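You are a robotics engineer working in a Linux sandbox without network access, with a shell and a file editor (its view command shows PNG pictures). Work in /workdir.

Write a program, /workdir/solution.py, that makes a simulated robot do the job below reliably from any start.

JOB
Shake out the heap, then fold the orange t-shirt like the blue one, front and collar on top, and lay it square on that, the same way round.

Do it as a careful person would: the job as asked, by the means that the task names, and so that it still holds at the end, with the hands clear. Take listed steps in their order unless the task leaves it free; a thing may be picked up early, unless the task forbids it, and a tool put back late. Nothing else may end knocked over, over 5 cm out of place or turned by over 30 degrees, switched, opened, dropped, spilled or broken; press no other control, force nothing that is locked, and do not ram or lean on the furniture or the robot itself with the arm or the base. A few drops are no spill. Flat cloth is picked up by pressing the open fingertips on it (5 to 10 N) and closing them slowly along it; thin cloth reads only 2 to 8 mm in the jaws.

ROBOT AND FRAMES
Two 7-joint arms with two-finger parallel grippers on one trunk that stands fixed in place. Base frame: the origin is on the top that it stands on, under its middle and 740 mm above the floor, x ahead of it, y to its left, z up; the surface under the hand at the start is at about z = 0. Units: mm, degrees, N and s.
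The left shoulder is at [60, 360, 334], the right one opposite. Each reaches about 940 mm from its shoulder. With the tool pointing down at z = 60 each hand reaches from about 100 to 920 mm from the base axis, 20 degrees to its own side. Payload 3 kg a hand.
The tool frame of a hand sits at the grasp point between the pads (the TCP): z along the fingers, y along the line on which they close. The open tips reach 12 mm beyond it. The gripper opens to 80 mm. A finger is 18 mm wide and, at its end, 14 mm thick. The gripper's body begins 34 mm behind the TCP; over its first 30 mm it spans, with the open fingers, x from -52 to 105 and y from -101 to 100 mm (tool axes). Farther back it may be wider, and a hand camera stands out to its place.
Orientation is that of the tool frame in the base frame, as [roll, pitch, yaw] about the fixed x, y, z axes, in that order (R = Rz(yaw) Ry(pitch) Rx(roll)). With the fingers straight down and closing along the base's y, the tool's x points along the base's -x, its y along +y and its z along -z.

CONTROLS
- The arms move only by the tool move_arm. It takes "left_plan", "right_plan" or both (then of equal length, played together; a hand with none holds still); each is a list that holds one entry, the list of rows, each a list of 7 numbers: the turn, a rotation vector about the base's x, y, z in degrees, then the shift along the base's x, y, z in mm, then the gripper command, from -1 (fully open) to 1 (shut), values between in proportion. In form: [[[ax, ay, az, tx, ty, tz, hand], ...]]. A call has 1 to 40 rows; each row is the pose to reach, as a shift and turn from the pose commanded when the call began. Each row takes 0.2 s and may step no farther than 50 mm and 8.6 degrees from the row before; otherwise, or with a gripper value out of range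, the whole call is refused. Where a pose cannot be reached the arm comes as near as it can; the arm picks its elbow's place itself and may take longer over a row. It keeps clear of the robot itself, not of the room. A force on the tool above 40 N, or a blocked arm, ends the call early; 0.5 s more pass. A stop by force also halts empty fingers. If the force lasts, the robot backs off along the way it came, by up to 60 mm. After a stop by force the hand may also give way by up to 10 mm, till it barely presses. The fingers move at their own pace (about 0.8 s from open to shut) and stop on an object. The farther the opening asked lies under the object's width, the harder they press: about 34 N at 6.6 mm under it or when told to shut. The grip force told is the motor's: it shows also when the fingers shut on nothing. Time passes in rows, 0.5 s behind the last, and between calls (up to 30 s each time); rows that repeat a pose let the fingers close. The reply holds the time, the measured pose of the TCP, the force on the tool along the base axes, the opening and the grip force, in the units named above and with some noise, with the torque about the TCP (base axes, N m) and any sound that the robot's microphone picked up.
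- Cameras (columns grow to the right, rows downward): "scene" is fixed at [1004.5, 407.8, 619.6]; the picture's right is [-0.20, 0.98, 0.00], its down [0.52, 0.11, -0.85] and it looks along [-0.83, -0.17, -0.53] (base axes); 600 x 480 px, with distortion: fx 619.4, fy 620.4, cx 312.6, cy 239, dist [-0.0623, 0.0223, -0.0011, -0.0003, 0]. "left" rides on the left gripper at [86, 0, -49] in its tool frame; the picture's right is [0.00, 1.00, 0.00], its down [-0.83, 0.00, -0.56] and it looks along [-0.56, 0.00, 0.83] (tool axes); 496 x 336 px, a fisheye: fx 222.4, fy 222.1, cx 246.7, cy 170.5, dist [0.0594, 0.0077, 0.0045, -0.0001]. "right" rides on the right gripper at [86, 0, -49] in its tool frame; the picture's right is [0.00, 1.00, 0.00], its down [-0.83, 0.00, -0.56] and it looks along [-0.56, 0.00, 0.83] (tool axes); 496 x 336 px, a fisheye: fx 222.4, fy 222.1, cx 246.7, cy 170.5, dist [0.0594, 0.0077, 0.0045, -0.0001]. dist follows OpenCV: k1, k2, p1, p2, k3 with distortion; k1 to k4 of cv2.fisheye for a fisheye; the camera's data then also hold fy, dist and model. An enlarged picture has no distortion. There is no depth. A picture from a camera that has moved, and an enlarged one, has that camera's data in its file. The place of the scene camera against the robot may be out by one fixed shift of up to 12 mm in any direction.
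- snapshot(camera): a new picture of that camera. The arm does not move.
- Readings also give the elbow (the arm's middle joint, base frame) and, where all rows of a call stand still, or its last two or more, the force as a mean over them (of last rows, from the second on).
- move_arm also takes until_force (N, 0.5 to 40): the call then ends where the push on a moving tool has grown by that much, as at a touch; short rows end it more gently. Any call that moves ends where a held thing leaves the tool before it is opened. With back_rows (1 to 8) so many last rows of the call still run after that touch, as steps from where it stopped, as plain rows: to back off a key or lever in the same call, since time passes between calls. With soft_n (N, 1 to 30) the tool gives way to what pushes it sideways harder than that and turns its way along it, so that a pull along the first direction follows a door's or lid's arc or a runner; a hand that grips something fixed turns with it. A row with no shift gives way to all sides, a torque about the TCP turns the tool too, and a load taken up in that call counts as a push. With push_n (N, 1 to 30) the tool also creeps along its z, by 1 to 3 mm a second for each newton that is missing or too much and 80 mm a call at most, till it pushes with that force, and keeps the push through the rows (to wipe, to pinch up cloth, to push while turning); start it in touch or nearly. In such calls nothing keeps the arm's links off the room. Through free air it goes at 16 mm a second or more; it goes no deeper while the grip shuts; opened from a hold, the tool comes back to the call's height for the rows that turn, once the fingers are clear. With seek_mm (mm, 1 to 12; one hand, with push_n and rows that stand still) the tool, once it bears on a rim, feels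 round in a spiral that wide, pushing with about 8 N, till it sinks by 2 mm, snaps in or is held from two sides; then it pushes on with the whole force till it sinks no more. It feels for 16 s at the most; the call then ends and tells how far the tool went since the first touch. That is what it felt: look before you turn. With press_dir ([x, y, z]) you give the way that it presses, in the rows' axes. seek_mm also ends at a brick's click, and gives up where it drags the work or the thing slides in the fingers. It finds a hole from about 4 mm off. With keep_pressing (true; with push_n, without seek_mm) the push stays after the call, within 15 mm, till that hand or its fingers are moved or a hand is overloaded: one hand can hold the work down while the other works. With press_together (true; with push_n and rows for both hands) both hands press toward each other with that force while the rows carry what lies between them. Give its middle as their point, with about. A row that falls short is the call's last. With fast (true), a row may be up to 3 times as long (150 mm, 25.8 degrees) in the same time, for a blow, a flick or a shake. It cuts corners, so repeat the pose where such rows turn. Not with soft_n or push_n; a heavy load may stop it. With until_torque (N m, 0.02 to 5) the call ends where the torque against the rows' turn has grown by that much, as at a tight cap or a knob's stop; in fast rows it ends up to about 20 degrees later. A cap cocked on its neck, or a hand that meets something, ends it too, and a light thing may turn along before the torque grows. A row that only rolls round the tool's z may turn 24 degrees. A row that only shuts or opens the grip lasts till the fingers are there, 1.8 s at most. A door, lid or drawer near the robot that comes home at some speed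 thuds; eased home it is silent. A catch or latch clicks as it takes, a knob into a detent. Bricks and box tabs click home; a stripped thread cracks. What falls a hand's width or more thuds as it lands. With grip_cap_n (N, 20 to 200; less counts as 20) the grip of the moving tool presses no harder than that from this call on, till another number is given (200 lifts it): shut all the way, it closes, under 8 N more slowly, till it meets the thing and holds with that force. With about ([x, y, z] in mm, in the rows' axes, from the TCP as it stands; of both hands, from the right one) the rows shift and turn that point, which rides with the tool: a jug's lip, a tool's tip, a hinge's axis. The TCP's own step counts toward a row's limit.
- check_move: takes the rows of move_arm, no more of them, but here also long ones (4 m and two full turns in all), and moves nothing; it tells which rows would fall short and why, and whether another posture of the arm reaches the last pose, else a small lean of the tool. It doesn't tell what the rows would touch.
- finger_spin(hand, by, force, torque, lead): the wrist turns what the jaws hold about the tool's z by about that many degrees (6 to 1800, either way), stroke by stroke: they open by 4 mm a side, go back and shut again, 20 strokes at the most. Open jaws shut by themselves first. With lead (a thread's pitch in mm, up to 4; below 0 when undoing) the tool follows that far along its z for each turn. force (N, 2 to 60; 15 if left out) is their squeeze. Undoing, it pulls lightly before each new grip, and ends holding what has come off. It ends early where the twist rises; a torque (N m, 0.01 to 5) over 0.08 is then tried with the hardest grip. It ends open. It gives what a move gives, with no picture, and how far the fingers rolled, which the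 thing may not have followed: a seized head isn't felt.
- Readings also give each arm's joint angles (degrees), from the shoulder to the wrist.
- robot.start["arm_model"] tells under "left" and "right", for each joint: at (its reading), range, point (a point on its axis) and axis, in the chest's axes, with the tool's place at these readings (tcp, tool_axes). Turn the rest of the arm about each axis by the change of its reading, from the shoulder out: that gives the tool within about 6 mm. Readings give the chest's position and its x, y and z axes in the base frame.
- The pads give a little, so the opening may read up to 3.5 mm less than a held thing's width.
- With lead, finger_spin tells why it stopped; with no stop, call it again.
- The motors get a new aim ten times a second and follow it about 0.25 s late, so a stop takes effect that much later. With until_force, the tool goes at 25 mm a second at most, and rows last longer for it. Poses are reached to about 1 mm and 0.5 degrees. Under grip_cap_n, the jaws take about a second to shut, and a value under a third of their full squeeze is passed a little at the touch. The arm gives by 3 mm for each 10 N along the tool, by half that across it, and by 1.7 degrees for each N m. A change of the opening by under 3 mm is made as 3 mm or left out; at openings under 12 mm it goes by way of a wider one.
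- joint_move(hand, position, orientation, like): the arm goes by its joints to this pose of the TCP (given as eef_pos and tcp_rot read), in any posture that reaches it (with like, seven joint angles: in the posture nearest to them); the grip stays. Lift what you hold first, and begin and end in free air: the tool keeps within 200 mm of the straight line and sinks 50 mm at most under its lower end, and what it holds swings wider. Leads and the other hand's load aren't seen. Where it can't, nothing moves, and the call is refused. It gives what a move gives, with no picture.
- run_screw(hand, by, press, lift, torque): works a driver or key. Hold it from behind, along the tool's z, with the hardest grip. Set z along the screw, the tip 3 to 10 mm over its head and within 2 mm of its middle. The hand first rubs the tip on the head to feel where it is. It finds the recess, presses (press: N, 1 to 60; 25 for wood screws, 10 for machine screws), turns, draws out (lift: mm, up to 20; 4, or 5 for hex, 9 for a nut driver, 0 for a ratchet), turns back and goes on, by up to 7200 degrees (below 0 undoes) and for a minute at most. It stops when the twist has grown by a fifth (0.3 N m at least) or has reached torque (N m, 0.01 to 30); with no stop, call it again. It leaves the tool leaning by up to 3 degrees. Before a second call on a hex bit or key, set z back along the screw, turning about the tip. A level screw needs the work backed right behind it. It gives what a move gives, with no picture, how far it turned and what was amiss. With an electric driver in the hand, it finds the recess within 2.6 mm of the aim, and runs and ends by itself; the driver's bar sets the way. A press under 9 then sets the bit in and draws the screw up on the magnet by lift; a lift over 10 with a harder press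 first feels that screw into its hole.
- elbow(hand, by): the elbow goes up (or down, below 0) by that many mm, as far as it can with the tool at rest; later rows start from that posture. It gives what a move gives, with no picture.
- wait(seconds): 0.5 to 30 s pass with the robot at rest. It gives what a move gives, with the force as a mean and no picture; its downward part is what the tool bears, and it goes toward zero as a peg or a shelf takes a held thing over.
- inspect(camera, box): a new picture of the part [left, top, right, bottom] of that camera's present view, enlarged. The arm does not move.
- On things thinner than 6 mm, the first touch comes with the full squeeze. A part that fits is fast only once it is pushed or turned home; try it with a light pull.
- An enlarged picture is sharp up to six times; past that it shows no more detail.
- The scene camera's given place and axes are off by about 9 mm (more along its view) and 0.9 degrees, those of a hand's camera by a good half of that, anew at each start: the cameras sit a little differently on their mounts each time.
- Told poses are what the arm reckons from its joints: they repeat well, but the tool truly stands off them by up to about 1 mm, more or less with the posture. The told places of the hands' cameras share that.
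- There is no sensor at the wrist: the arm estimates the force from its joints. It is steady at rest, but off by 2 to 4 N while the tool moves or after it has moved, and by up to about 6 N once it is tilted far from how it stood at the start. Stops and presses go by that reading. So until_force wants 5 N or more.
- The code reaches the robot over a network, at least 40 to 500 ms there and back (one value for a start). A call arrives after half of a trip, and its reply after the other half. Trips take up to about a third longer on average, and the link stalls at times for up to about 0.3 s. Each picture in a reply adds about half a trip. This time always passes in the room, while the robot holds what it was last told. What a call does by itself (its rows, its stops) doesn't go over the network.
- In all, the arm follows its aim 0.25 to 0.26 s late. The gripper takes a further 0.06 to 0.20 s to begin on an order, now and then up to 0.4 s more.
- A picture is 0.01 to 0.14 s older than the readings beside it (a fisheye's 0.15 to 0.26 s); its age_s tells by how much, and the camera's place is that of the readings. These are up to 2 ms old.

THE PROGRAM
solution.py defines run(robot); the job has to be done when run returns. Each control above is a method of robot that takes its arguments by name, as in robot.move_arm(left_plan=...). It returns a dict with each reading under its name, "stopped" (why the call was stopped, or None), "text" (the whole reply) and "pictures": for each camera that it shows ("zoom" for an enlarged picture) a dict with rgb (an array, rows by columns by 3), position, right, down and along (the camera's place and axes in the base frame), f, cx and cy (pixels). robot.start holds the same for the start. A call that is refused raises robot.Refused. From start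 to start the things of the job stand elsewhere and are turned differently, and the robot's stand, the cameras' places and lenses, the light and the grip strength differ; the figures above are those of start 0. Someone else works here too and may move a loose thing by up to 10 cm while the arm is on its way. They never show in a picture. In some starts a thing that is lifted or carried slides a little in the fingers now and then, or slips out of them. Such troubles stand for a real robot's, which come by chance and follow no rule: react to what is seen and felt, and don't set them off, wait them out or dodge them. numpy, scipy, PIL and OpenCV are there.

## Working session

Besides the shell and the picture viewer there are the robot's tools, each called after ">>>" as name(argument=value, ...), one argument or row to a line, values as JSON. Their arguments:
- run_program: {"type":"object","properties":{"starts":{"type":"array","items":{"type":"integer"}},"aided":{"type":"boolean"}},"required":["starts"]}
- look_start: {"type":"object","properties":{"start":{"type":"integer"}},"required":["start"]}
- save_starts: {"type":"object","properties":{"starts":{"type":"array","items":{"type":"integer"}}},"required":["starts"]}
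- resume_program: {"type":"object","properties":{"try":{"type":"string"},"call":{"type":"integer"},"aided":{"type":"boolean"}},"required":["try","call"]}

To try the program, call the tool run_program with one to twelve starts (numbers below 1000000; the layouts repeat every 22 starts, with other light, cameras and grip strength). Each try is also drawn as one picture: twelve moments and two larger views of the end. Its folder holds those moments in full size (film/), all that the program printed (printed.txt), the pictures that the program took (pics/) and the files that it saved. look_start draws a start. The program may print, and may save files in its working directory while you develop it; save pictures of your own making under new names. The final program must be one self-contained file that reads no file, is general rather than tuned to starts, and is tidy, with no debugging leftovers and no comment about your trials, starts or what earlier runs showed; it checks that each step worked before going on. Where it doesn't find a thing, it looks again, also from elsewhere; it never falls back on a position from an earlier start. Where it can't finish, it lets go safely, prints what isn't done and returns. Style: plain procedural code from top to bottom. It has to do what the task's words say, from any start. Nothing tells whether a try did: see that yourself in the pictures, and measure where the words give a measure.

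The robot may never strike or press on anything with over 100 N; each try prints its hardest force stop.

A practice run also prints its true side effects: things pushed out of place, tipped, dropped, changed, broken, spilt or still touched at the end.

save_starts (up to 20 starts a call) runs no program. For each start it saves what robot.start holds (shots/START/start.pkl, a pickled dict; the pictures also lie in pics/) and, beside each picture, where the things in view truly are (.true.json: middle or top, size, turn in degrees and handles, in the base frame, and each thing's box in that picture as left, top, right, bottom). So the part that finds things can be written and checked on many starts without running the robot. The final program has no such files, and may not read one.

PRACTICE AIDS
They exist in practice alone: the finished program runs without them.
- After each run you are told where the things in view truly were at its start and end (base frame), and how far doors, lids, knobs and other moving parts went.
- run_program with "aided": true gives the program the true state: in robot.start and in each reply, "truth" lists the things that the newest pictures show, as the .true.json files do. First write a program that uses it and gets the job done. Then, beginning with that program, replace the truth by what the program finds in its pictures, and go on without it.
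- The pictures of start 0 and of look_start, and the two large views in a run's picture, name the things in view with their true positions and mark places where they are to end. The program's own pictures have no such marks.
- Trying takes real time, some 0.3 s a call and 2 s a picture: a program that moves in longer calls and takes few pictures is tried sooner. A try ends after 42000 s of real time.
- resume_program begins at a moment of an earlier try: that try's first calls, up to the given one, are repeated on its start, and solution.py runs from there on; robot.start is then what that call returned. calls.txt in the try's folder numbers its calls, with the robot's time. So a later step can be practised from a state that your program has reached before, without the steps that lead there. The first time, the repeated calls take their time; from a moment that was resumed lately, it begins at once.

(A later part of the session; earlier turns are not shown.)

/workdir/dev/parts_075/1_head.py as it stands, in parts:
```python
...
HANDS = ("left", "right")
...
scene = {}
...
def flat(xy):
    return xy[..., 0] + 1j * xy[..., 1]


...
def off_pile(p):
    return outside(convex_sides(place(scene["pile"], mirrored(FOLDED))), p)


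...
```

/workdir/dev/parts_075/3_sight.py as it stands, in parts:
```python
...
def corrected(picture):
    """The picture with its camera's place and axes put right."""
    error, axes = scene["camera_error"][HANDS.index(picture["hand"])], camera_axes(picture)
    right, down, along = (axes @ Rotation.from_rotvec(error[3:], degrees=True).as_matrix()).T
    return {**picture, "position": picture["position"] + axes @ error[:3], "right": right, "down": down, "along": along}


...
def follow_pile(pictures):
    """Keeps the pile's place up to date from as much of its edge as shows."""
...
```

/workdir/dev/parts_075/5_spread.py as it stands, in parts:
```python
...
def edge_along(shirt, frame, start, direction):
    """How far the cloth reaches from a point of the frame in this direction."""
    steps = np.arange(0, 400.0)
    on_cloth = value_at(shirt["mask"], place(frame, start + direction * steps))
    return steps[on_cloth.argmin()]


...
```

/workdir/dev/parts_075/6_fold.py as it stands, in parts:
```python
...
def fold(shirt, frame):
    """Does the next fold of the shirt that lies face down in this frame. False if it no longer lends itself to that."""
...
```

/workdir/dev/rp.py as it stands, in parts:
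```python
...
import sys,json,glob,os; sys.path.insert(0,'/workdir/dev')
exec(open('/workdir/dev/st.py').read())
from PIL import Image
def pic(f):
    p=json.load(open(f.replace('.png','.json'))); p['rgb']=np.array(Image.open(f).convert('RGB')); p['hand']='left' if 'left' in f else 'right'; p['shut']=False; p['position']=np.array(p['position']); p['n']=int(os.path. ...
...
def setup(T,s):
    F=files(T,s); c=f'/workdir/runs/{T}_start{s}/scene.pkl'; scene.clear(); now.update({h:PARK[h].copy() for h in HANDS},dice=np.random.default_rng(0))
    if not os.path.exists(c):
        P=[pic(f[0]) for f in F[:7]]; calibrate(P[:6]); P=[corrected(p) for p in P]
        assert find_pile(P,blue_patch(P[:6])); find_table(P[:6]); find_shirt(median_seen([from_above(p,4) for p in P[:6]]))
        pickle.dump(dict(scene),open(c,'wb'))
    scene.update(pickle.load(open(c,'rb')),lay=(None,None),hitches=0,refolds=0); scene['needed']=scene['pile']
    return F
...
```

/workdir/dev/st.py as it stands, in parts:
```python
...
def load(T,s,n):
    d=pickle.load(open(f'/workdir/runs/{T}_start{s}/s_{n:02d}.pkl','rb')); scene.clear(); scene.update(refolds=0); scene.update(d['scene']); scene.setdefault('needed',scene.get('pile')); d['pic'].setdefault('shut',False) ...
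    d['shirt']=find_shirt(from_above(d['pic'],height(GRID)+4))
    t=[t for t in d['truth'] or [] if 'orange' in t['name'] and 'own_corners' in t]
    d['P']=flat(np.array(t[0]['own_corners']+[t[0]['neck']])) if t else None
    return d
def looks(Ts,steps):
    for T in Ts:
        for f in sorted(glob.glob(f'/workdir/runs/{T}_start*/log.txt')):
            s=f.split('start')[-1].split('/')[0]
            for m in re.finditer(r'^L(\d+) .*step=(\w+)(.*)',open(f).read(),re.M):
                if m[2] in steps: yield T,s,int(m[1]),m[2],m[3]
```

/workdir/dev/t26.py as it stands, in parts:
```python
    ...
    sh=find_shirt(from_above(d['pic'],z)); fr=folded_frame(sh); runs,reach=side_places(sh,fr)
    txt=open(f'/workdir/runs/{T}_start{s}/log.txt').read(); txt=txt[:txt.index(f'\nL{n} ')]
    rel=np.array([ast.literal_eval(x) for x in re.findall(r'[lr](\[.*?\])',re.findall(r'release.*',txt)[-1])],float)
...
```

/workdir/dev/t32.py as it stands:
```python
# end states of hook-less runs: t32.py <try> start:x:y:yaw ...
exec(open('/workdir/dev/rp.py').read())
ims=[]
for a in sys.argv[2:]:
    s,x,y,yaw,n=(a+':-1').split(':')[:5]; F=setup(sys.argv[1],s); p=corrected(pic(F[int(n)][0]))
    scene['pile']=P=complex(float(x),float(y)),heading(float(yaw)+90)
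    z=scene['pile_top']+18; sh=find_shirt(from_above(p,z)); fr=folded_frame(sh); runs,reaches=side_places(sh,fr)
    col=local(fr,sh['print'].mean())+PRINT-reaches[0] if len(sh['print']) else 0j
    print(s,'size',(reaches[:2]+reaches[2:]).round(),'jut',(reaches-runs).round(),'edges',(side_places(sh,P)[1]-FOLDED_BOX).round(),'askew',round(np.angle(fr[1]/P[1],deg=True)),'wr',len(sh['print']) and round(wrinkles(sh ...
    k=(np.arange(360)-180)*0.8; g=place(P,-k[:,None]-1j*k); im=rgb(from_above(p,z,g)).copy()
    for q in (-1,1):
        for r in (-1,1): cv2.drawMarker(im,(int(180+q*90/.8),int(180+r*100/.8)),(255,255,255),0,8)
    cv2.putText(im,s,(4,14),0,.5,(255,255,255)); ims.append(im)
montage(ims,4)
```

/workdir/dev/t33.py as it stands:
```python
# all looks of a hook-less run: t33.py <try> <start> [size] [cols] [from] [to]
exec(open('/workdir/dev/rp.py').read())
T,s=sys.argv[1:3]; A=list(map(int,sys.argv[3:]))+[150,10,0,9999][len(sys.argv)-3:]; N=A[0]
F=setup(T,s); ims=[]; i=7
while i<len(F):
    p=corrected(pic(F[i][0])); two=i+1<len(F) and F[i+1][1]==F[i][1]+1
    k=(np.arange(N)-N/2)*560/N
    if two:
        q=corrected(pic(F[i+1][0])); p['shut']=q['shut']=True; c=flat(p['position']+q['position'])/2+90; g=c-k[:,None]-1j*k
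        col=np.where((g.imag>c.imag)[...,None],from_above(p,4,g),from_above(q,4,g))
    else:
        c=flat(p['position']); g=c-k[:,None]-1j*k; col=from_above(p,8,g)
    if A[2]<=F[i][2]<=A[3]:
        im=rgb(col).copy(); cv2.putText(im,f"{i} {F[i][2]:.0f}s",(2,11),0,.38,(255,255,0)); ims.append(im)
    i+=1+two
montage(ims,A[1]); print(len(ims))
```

View /tmp/m.png

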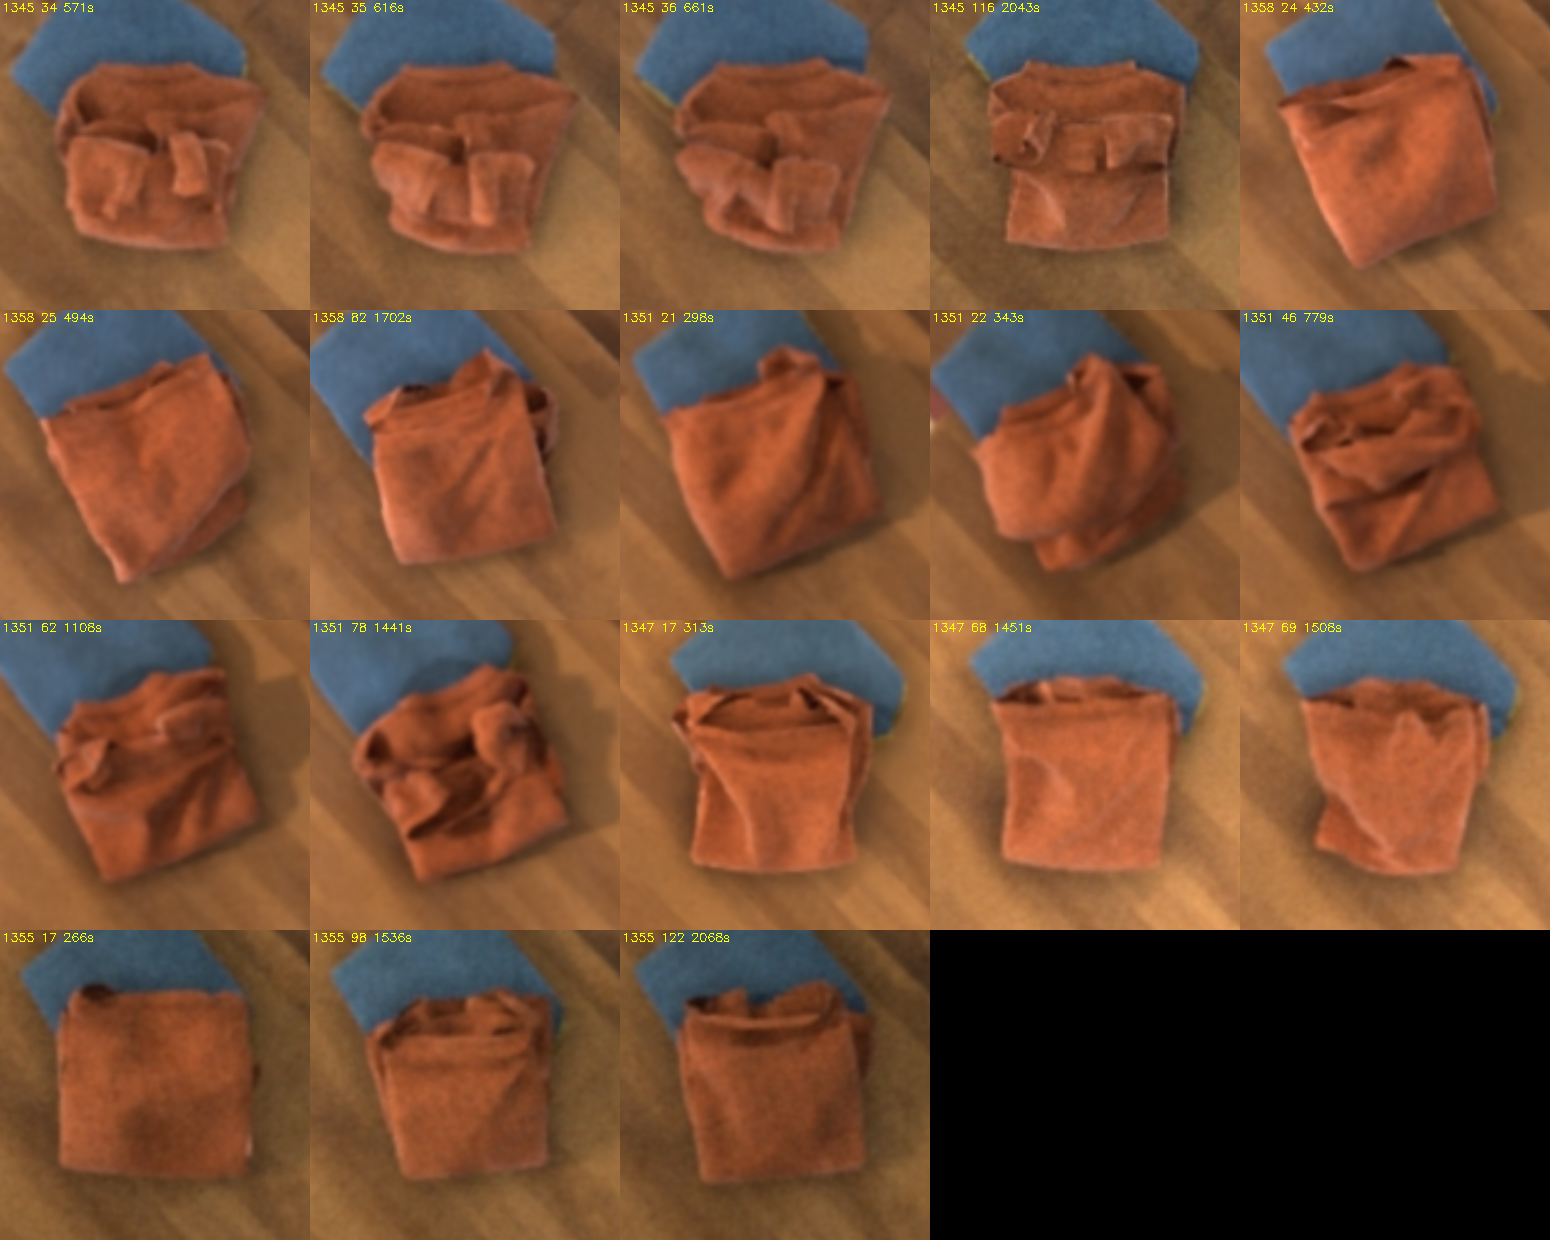

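```bash
cd /workdir && timeout 300 python3 dev/t32.py 075 1355:573:39:124:20 1355:573:39:124:21 1355:606:36:124 1358:607:86:120:28 1358:673:129:138:85 1351:500:130:120:49 1351:500:130:120:65 1351:500:130:120:66 1351:500:130:120:81 1347:514:-12:128:20 1347:514:-12:128:47 1347:527:-9:129; cat dev/st.py; ls runs | awk -F_ '$1>=66' | tr '\n' ' '
```

```text
1355 size [203. 194.] jut [7. 6. 3. 5.] edges [-8. 15. 16.  0.] askew 5 wr 2.05 collar (-2-6j) ['it is not smooth']
1355 size [204. 196.] jut [ 5. 10.  2.  3.] edges [-7. 19. 16. -0.] askew 3 wr 1.95 collar (-3-6j) ['it is not smooth']
1355 size [199. 186.] jut [ 8. 11.  3. 11.] edges [-3.  4.  4.  2.] askew 3 wr 1.95 collar (4-2j) ['it is not smooth']
1358 size [212. 197.] jut [ 7.  7. 15. 17.] edges [-53.   2.  62.  21.] askew 7 wr 2.54 collar (20-2j) ['a part of it sticks out', 'it is not smooth', 'its collar is out of place', "it lies off the pile's edges"]
1358 size [196. 186.] jut [ 5.  9.  4. 19.] edges [ 53.  -0. -56.   7.] askew -5 wr 1.94 collar (-2-2j) ['a part of it sticks out', 'it is not smooth', "it lies off the pile's edges"]
1351 size [200. 177.] jut [ 7.  7.  5. 10.] edges [-26. -16.  39.  18.] askew 12 wr 2.29 collar (1-3j) ['it is not smooth', 'it lies askew', "it lies off the pile's edges"]
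1351 size [205. 182.] jut [ 5.  5.  2. 11.] edges [-23.  -6.  39.  25.] askew 16 wr 2.39 collar (-4+5j) ['it is not smooth', 'it lies askew', "it lies off the pile's edges"]
1351 size [211. 182.] jut [6. 5. 3. 9.] edges [-19.  -1.  41.  23.] askew 17 wr 1.95 collar (-4+9j) ['it is not smooth', 'it lies askew', "it lies off the pile's edges"]
1351 size [211. 195.] jut [10.  8.  4. 10.] edges [-22.   5.  39.  19.] askew 12 wr 2.21 collar (-6+5j) ['it is not smooth', 'it lies askew', "it lies off the pile's edges"]
1347 size [223. 188.] jut [ 7. 10. 10.  8.] edges [ 9.  8. 15. -0.] askew 2 wr 0.71 collar (3+3j) ["its size differs from the blue one's"]
1347 size [209. 172.] jut [ 5. 10.  7.  9.] edges [ -4.  13.  14. -11.] askew 9 wr 0.78 collar (5-1j) ['it lies askew']
1347 size [213. 170.] jut [ 4.  7.  2. 10.] edges [14. -3.  3. -7.] askew 6 wr 0.97 collar (-5+8j) []
# helpers to replay perception on saved looks
import pickle,sys,glob,re,numpy as np,cv2
src=open('/workdir/dev/core.py').read().replace("    return np.min(np.broadcast_arrays(*margins), 0)","    now['m']=(list(poses),np.array(np.broadcast_arrays(*margins))); return np.min(np.broadcast_arrays(*margins), 0)")
exec(src)
def why(j=None):
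    hs,m=now['m']; m=m.reshape(len(m),-1) if j is None else m[:,j].reshape(len(m),-1); i,k=np.unravel_index(m.argmin(),m.shape)
    return (["arms"]+[h+x for h in hs for x in ("near","far","twist","wristpole","base","trunk","pile")])[i]+f"@{k} {m.min():.0f}"
def load(T,s,n):
    d=pickle.load(open(f'/workdir/runs/{T}_start{s}/s_{n:02d}.pkl','rb')); scene.clear(); scene.update(refolds=0); scene.update(d['scene']); scene.setdefault('needed',scene.get('pile')); d['pic'].setdefault('shut',False); now.update(d.get('now') or {h:PARK[h] for h in HANDS})
    d['shirt']=find_shirt(from_above(d['pic'],height(GRID)+4))
    t=[t for t in d['truth'] or [] if 'orange' in t['name'] and 'own_corners' in t]
    d['P']=flat(np.array(t[0]['own_corners']+[t[0]['neck']])) if t else None
    return d
def looks(Ts,steps):
    for T in Ts:
        for f in sorted(glob.glob(f'/workdir/runs/{T}_start*/log.txt')):
            s=f.split('start')[-1].split('/')[0]
            for m in re.finditer(r'^L(\d+) .*step=(\w+)(.*)',open(f).read(),re.M):
                if m[2] in steps: yield T,s,int(m[1]),m[2],m[3]
066_start1218 067_start1232 067_start1233 067_start1234 067_start1235 067_start1236 067_start1239 067_start1241 067_start1242 067_start1244 067_start1245 067_start1248 067_start1250 068_start1255 068_start1257 068_start1259 068_start1261 068_start1262 068_start1263 068_start1264 068_start1266 068_start1268 068_start1271 069_start1277 069_start1279 069_start1281 069_start1282 069_start1284 069_start1286 069_start1288 069_start1290 069_start1291 069_start1293 069_start1294 069_start1295 070_start1298 070_start1299 070_start1300 070_start1301 070_start1304 070_start1305 070_start1307 070_start1311 070_start1314 070_start1315 070_start1318 070_start1319 071_start1299 072_start1286 072_start1291 072_start1299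 072_start1300 072_start1301 072_start1305 072_start1307 072_start1315 073_start1277 073_start1299 073_start1300 074_start1321 074_start1322 074_start1324 074_start1325 074_start1328 074_start1330 074_start1331 074_start1332 074_start1334 074_start1335 074_start1338 074_start1339 075_start1342 075_start1345 075_start1347 075_start1348 075_start1349 075_start1350 075_start1351 075_start1355 075_start1358 075_start1359 075_start1362 075_start1363 
```

View /tmp/m.png

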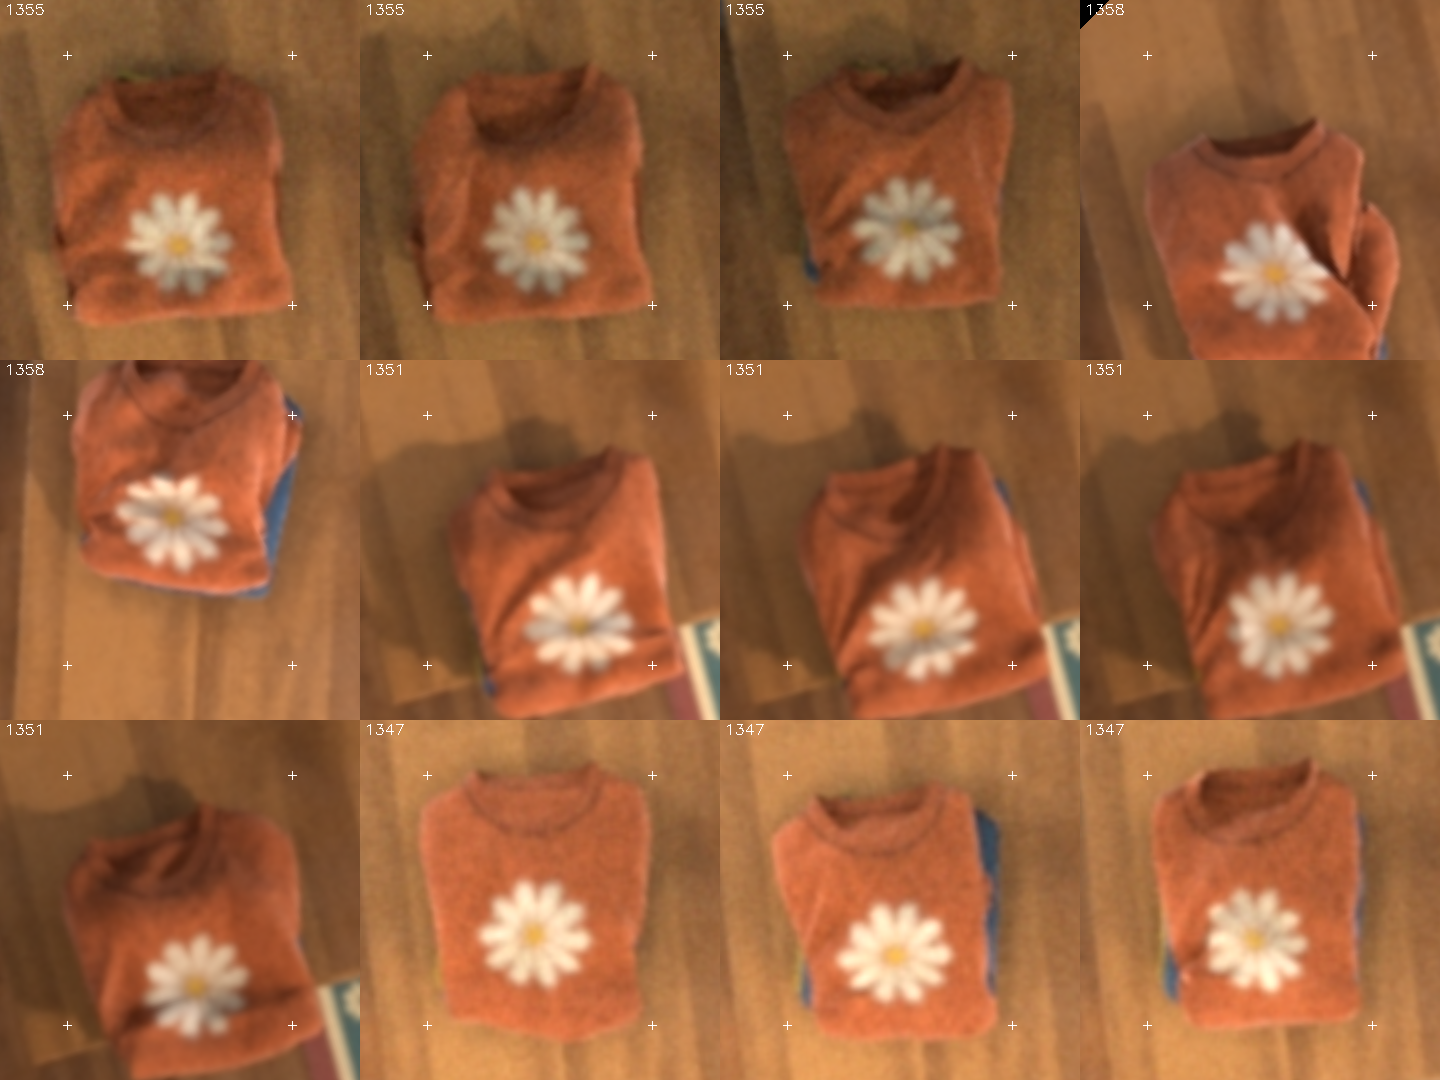

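```bash
cd /workdir && cat > dev/t39.py <<'E'
# pile track of hook-less runs: t39.py <try> <start> [last index]
exec(open('/workdir/dev/rp.py').read())
T=sys.argv[1]
for a in sys.argv[2:]:
    s,last=(a+':999').split(':')[:2]
    F=setup(T,s); out=[]; prev=None
    for i in range(6,min(len(F),int(last))):
        p=corrected(pic(F[i][0])); p['shut']=(i+1<len(F) and F[i+1][1]==F[i][1]+1) or F[i-1][1]==F[i][1]-1
        follow_pile([p]); P=scene['pile']
        if prev is None or abs(P[0]-prev[0])>7 or abs(np.angle(P[1]/prev[1],deg=True))>4:
            out.append(f"{i}@{F[i][2]:.0f}s ({P[0].real:.0f},{P[0].imag:.0f}) {(np.angle(P[1],deg=True)-90)%360:.0f}"); prev=P
    print(s,' | '.join(out))
E
timeout 500 python3 dev/t39.py 075 1358 1355 1351 1345:40 1347 1348; timeout 200 python3 dev/t33.py 075 1358 300 5 0 560
```

```text
1358 6@34s (608,91) 120 | 9@95s (597,97) 122 | 10@96s (592,75) 122 | 11@128s (597,97) 122 | 12@129s (592,75) 122 | 13@143s (605,89) 120 | 16@240s (597,97) 122 | 17@240s (592,75) 122 | 18@267s (597,96) 122 | 19@268s (592,75) 122 | 20@286s (605,89) 120 | 25@494s (646,118) 128 | 26@533s (664,135) 131 | 27@533s (669,124) 132 | 33@691s (665,133) 131 | 35@720s (650,117) 133 | 48@1003s (665,133) 130 | 50@1026s (650,117) 133 | 53@1069s (667,134) 132 | 54@1084s (623,100) 129 | 59@1186s (604,83) 131 | 68@1352s (618,98) 128 | 70@1376s (604,83) 131 | 73@1422s (619,98) 128 | 77@1526s (605,84) 131 | 78@1541s (620,98) 128 | 83@1728s (628,98) 129 | 84@1729s (634,89) 129
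1355 6@27s (574,42) 124 | 9@81s (568,47) 124 | 10@81s (558,29) 125 | 11@108s (568,47) 124 | 12@108s (558,30) 125 | 13@124s (570,40) 123 | 18@290s (578,40) 123 | 19@290s (581,31) 124 | 22@383s (578,38) 123 | 23@403s (576,45) 124 | 24@404s (567,27) 125 | 25@431s (576,45) 125 | 26@431s (567,27) 125 | 32@519s (577,45) 125 | 33@519s (567,27) 126 | 34@541s (577,45) 125 | 35@541s (567,27) 125 | 36@574s (576,45) 125 | 37@574s (567,27) 125 | 43@663s (576,45) 124 | 44@663s (567,27) 125 | 45@686s (576,45) 125 | 46@686s (567,27) 125 | 47@708s (577,45) 124 | 48@708s (567,27) 125 | 52@771s (576,45) 125 | 53@771s (567,27) 125 | 54@784s (579,38) 123 | 59@926s (576,45) 125 | 60@926s (567,26) 125 | 61@949s (576,45) 124 | 62@950s (567,27) 125 | 63@973s (577,45) 124 | 64@973s (568,27) 125 | 67@1017s (578,38) 123 | 69@1038s (568,27) 125 | 70@1062s (576,45) 124 | 71@1062s (567,27) 125 | 72@1084s (576,45) 124 | 73@1085s (568,27) 125 | 74@1107s (576,44) 124 | 75@1108s (567,26) 125 | 76@1128s (579,38) 123 | 80@1195s (568,27) 125 | 83@1243s (576,45) 124 | 84@1244s (568,27) 125 | 85@1264s (577,45) 125 | 86@1265s (567,27) 125 | 87@1277s (579,38) 123 | 90@1366s (577,45) 125 | 91@1366s (567,27) 125 | 92@1388s (577,45) 125 | 93@1388s (567,27) 126 | 94@1401s (580,38) 123 | 103@1657s (583,27) 125 | 104@1684s (593,46) 125 | 105@1684s (584,27) 125 | 106@1696s (596,38) 124 | 110@1787s (583,27) 125 | 113@1822s (596,39) 124 | 117@1908s (584,27) 125 | 118@1926s (597,38) 124 | 124@2090s (604,30) 123
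1351 6@26s (420,42) 118 | 8@48s (536,98) 128 | 10@74s (504,141) 121 | 30@434s (516,160) 132 | 78@1441s (523,162) 131
1345 6@30s (393,15) 151 | 8@65s (419,53) 153 | 10@95s (469,16) 141 | 35@616s (492,4) 142 | 37@689s (520,-4) 143
1347 6@35s (515,-10) 128 | 69@1508s (523,-8) 128
1348 6@29s (513,-5) 146 | 32@530s (518,-12) 149
17
```

View /tmp/m.png

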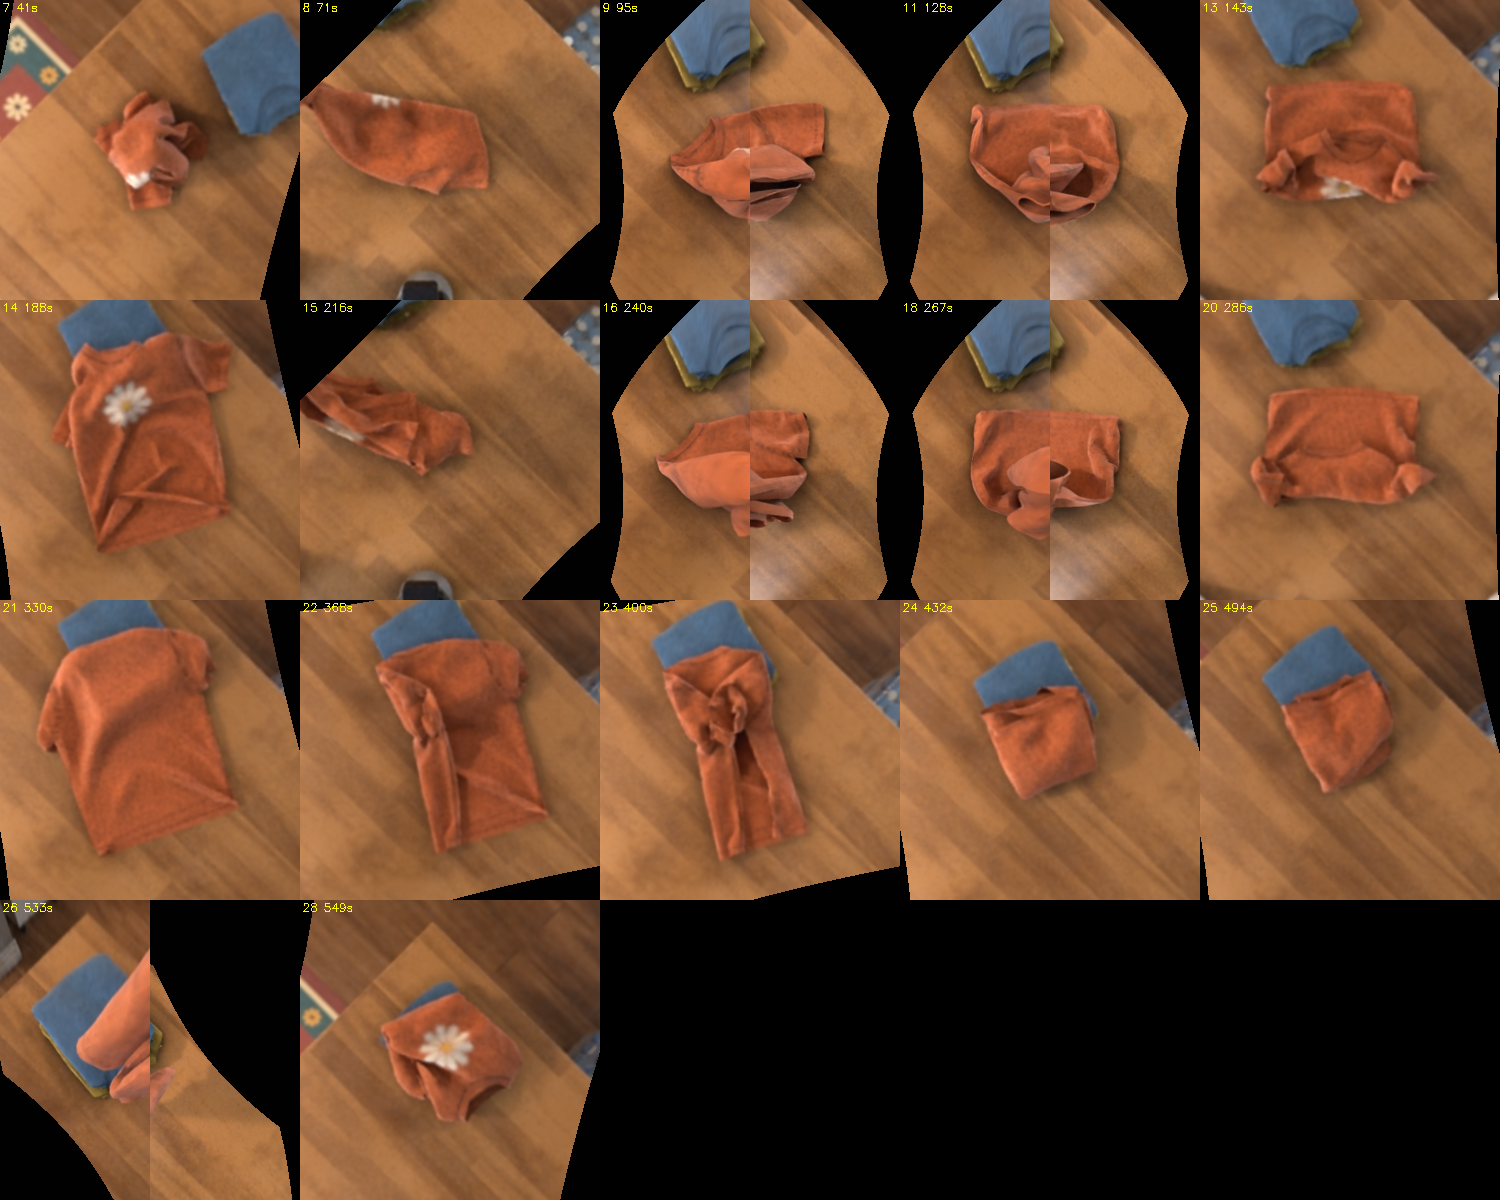

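```bash
cd /workdir && ls runs/070_start1314; cat dev/hooks.py 2>/dev/null | head -80; cat build.sh; grep -n "step=half" -A16 runs/070_start1314/log.txt | cut -c1-260 | head -60
```

```text
calls.txt
film
film.png
log.txt
m_03.pkl
m_04.pkl
m_08.pkl
m_09.pkl
pics
printed.txt
s_01.pkl
s_02.pkl
s_05.pkl
s_06.pkl
s_07.pkl
s_10.pkl
s_11.pkl
s_12.pkl
s_13.pkl
s_14.pkl
s_15.pkl
s_16.pkl
solution.py
v_01.png
v_02.png
v_03.png
v_04.png
v_05.png
v_06.png
v_07.png
v_08.png
v_09.png
v_10.png
v_11.png
v_12.png
v_13.png
v_14.png
v_15.png
v_16.png
x_01hang.png
x_02done.png
z_16.png


# ======== dev hooks
import os, time, pickle, traceback
_T0 = time.time(); _N = [0]
_MOCK = os.environ.get("MOCKDIR")
LIMIT = float(os.environ.get("LIMIT", 480))
def say(*a):
    with open("log.txt", "a") as f: f.write(" ".join(map(str, a)) + "\n")
print = say
def _c(p): return f"({p.real:.0f},{p.imag:.0f})"
def _f(fr): return _c(fr[0]) + f"@{np.angle(fr[1], deg=True):.0f}"
def _t(): return f"t={now['reply']['time']:.0f} c={_V.get('calls')}"
def _wrap(name, after=None, before=None):
    f = globals()[name]
    def g(*a, **k):
        try: before and before(*a, **k)
        except Exception: say("HOOK", traceback.format_exc()[-300:])
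        r = f(*a, **k)
        try: after and after(r, *a, **k)
        except Exception: say("HOOK", traceback.format_exc()[-300:])
        return r
    globals()[name] = g
_V = {"tag": "start", "tries": []}
def _tag(t): return lambda *a, **k: _V.update(tag=t)
def _save():
    if "im" in _V: cv2.imwrite(_V["name"], _V["im"][::-1, ::-1, ::-1])
def _px(p): q = (np.asarray(p) - _V["o"]) / 1.5; return np.stack([q.imag, q.real], -1).round().astype("i4")
def _dots(P, c):
    for q in _px(P): cv2.circle(_V["im"], tuple(map(int, q)), 0, c)
def _truth(key):
    return [t for t in _V.get("truth") or [] if key in t["name"]]
def _after_follow(r, pics):
    _V["pic"] = pics[0]
    if len(pics) > 1: _shot("hang"); say("   hang", _true_in((np.mean([flat(now[h]) for h in HANDS]), 1j * unit(flat(now["left"]) - flat(now["right"])))))
    if abs(_V.get("pile", 0) - scene["pile"][0]) > 4: say("   pile", _f(scene["pile"]), [(t["centre"], t.get("yaw")) for t in _truth("blue") + _truth("yellow")]); _V["pile"] = scene["pile"][0]
_wrap("follow_pile", _after_follow)
def _marks(sh):
    if sh: _dots(sh["edge"][0], (0, 255, 0))
    _dots(even_outline(place(scene["pile"], mirrored(FOLDED)))[0][::2], (255, 255, 255))
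    if "last" in _V: _dots(place(_V["last"], np.r_[np.arange(-60, 61, 6) * 1j, -np.arange(0, 90, 6)]), (120, 120, 255))
    for t in _truth("orange"):
        if "own_corners" in t:
            for k, q in enumerate(_px(flat(np.array(t["own_corners"] + [t["neck"]])))): cv2.putText(_V["im"], "o", (int(q[0]) - 4, int(q[1]) + 3), 0, 0.45, [(255, 0, 255), (255, 0, 255), (0, 0, 0), (0, 0, 0), (255, 255, 255)][k], 1)
    _save()
    if abs(_V.get("blue", 0) - (b := sum(flat(np.array(t["centre"])) for t in _truth("blue")))) > 3 and b: _V["blue"] = b; say("   blue at", _c(b), [t.get("yaw") for t in _truth("blue")])
def _after_look(sh, p, z=0):
    _N[0] += 1
    c = sh["middle"] if sh else p
    _V["o"] = c - 300 - 300j; g = _V["o"] + 1.5 * (np.arange(400)[:, None] + 1j * np.arange(400))
    _V["im"] = np.clip(np.exp(np.nan_to_num(from_above(_V["pic"], height(g) + 4, g))) * 1.4, 0, 255).astype("u1")
    _V["name"] = f"v_{_N[0]:02d}.png"
    pickle.dump({"pic": _V["pic"], "scene": dict(scene), "truth": _V.get("truth"), "last": _V.get("last"), "call0": _V.get("call0", 0), "now": {h: now[h] for h in HANDS}}, open(f"s_{_N[0]:02d}.pkl", "wb"))
    _marks(sh)
    say(f"L{_N[0]} {_t()} real={time.time()-_T0:.0f} step={_V['tag']}", sh and f"mid {_c(sh['middle'])} area {area(sh['mask'])/1000:.0f} print {len(sh['print'])*CELL**2:.0f} whole {sh['whole']} held {shut_hands()}")
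_wrap("glance", _after_look)
def _after_fit(r, sh, model, dirs):
    if r[0] > 0.62: _dots(place(r[1], model[0]), (80, 200, 255)); _save()
    say(f"   fit {len(model[0])} {r[0]:.2f} {_f(r[1])}")
_wrap("best_fit", _after_fit)
_wrap("top_of", lambda r, sh, lay: say("   top", _f((local(lay, r[0][0]), r[0][1] / lay[1])), r[1], widths(sh, r[0], (-60, -90, -120)).astype(int).tolist()))
def _before_pinch(grips, opening, inward=0, *a):
    if "im" in _V:
        for h, g in grips.items():
            d = 1j * heading(g[3]) * opening / 2; m = flat(g) - inward * opening / 2
            cv2.line(_V["im"], *[tuple(map(int, q)) for q in _px([m - d, m + d])], (255, 255, 0) if h == "left" else (0, 255, 255), 2)
        _save()
    _V["tries"] = []
def _hands(hs): return " ".join(f"{h[0]}{now[h][:6].round().astype(int).tolist()} op {now['reply'][h+'_opening']}" for h in hs)
_wrap("pinch", lambda r, grips, *a, **k: say("   pinch", _t(), _hands(grips), *_V["tries"]), _before_pinch)
def _after_go(r, ways, speed=45, may_stop=False, **k):
    R = now["reply"]
    if may_stop:
        h = list(ways)[0]; _V["tries"].append(f"[z{R[h+'_eef_pos'][2]} F{R[h+'_wrist_force'][2]:.0f}{' STOP' if R['stopped'] else ''}" if "until_force" in k else f"{R[h+'_opening']}{' STOP' if R['stopped'] else ''}]")
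    if R["stopped"] and "force" not in R["stopped"] and "touch" not in R["stopped"] and "push" not in R["stopped"]: say("   STOPPED", R["stopped"][:120])
    for h in ways:
        if not _MOCK:
            e = np.linalg.norm(arm_balls(h, now[h])[0][len(HAND_BALLS)] - R[h + "_elbow"])
            if e > 130 and abs(e - _V.get("e", 0)) > 30: _V["e"] = e; say("   elbow off", h, round(e), now[h].round().tolist(), R[h + "_joint angles"])
            q5 = R[h + "_joint angles"][4]
#!/bin/bash
cd /workdir; cat dev/parts/[1-6]_*.py > dev/core.py
sed 's/^    return np.min(np.broadcast_arrays(\*margins), 0)/    now["m"] = [now.get("m", [0])[-1], (list(poses), np.array(np.broadcast_arrays(*margins)))]; return np.min(np.broadcast_arrays(*margins), 0)/' dev/core.py | cat - dev/hooks.py "$@" > solution.py; python3 -m py_compile solution.py && wc -l dev/core.py
62:L15 t=386 c=184 real=4238 step=half mid (502,61) area 30 print 0 whole True held []
63-   widths [[89, 89, 87, 89, 0, 0, 0, 0, 0, 0, 0], [95, 93, 88, 90, 0, 0, 0, 0, 0, 0, 0]] []
64-   pinch t=402 c=191 l[438, 115, 17, -75, -6, 9] op 7.5 r[475, -18, 17, 105, 0, -10] op 5.0 [z19.2 F6 7.5] [z19.5 F2 5.0]
65-   hang []
66-   release t=414 c=198 l[624, 178, 92, -60, -2, 10] op 15.3 r[695, 56, 92, 120, 8, -7] op 14.8
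67-L16 t=422 c=203 real=4512 step=folded mid (606,85) area 34 print 3888 whole True held []
68-   folded OK wr 2.04 size [220. 185.] jut [12.  7.  5. 10.] edges [ 7.  3. 11.  2.] at (-4,1)@3 print (-18,-12)
69-   true [] [] [] (604,84)@-150
70-The orange t-shirt lies folded on the blue one.
71-end t=422 c=205 real=4513
```

```bash
cd /workdir && cat > dev/t40.py <<'E'
# clamp geometry vs outcome in hook runs
exec(open('/workdir/dev/st.py').read())
class Got(Exception): pass
def pinch(grips,opening,inward=0,*a): raise Got(grips,opening,inward)
view_of=lambda *a:None; follow_pile=lambda p:None
for T,s,n,step,rest in looks(['067','068','069','070'],('half',)):
    txt=open(f'runs/{T}_start{s}/log.txt').read(); seg=txt[txt.index(f'L{n} t='):].split('\n')[1:]
    seg=seg[:next((i for i,l in enumerate(seg) if l.startswith('L')),len(seg))]
    lines=[l.strip() for l in seg if 'pinch' in l or 'broken' in l or 'pile' in l or 'HITCH' in l or 'tries' in l]
    try:
        d=load(T,s,n); scene['hitches']=0; fr=scene['lay'][1]; fold(d['shirt'],fr); print(T,s,n,'no clamp'); continue
    except Got as g: grips,op,inw=g.args
    except Exception as e: print(T,s,n,'err',e); continue
    if op!=46: continue
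    o=''
    for h in HANDS:
        g=grips[h]; e=edge_along(d['shirt'],(flat(g),inw),0,-1)
        o+=f" {h[0]} inset {e:.0f} gap {off_pile(flat(g)+14*inw):.0f}"
    print(T,s,n,'L',int(s)%22,o,'|',' ; '.join(re.sub(r't=\d+ c=\d+ ','',l)[:170] for l in lines))
E
timeout 500 python3 dev/t40.py
```

```text
067 1232 9 err 'dice'
067 1234 14 err 'dice'
067 1236 9 err 'dice'
067 1245 9 err 'dice'
067 1248 14 err 'dice'
068 1257 11 err 'dice'
068 1261 9 err 'dice'
068 1263 10 err 'dice'
068 1264 9 err 'dice'
068 1268 18 err 'dice'
068 1271 11 err 'dice'
069 1279 16 err 'dice'
069 1281 15 err 'dice'
069 1282 10 err 'dice'
069 1282 26 err 'dice'
069 1284 9 err 'dice'
069 1286 12 err 'dice'
069 1288 16 err 'dice'
069 1291 13 err 'dice'
069 1291 27 err 'dice'
069 1293 11 err 'dice'
069 1293 27 err 'dice'
069 1294 19 err 'dice'
069 1295 9 err 'dice'
069 1295 19 err 'dice'
070 1298 10 err 'dice'
070 1301 15 err 'dice'
070 1304 11 err 'dice'
070 1305 15 err 'dice'
070 1307 11 err 'dice'
070 1311 16 err 'dice'
070 1314 15 err 'dice'
070 1315 11 err 'dice'
070 1318 17 err 'dice'
070 1319 10 err 'dice'
```

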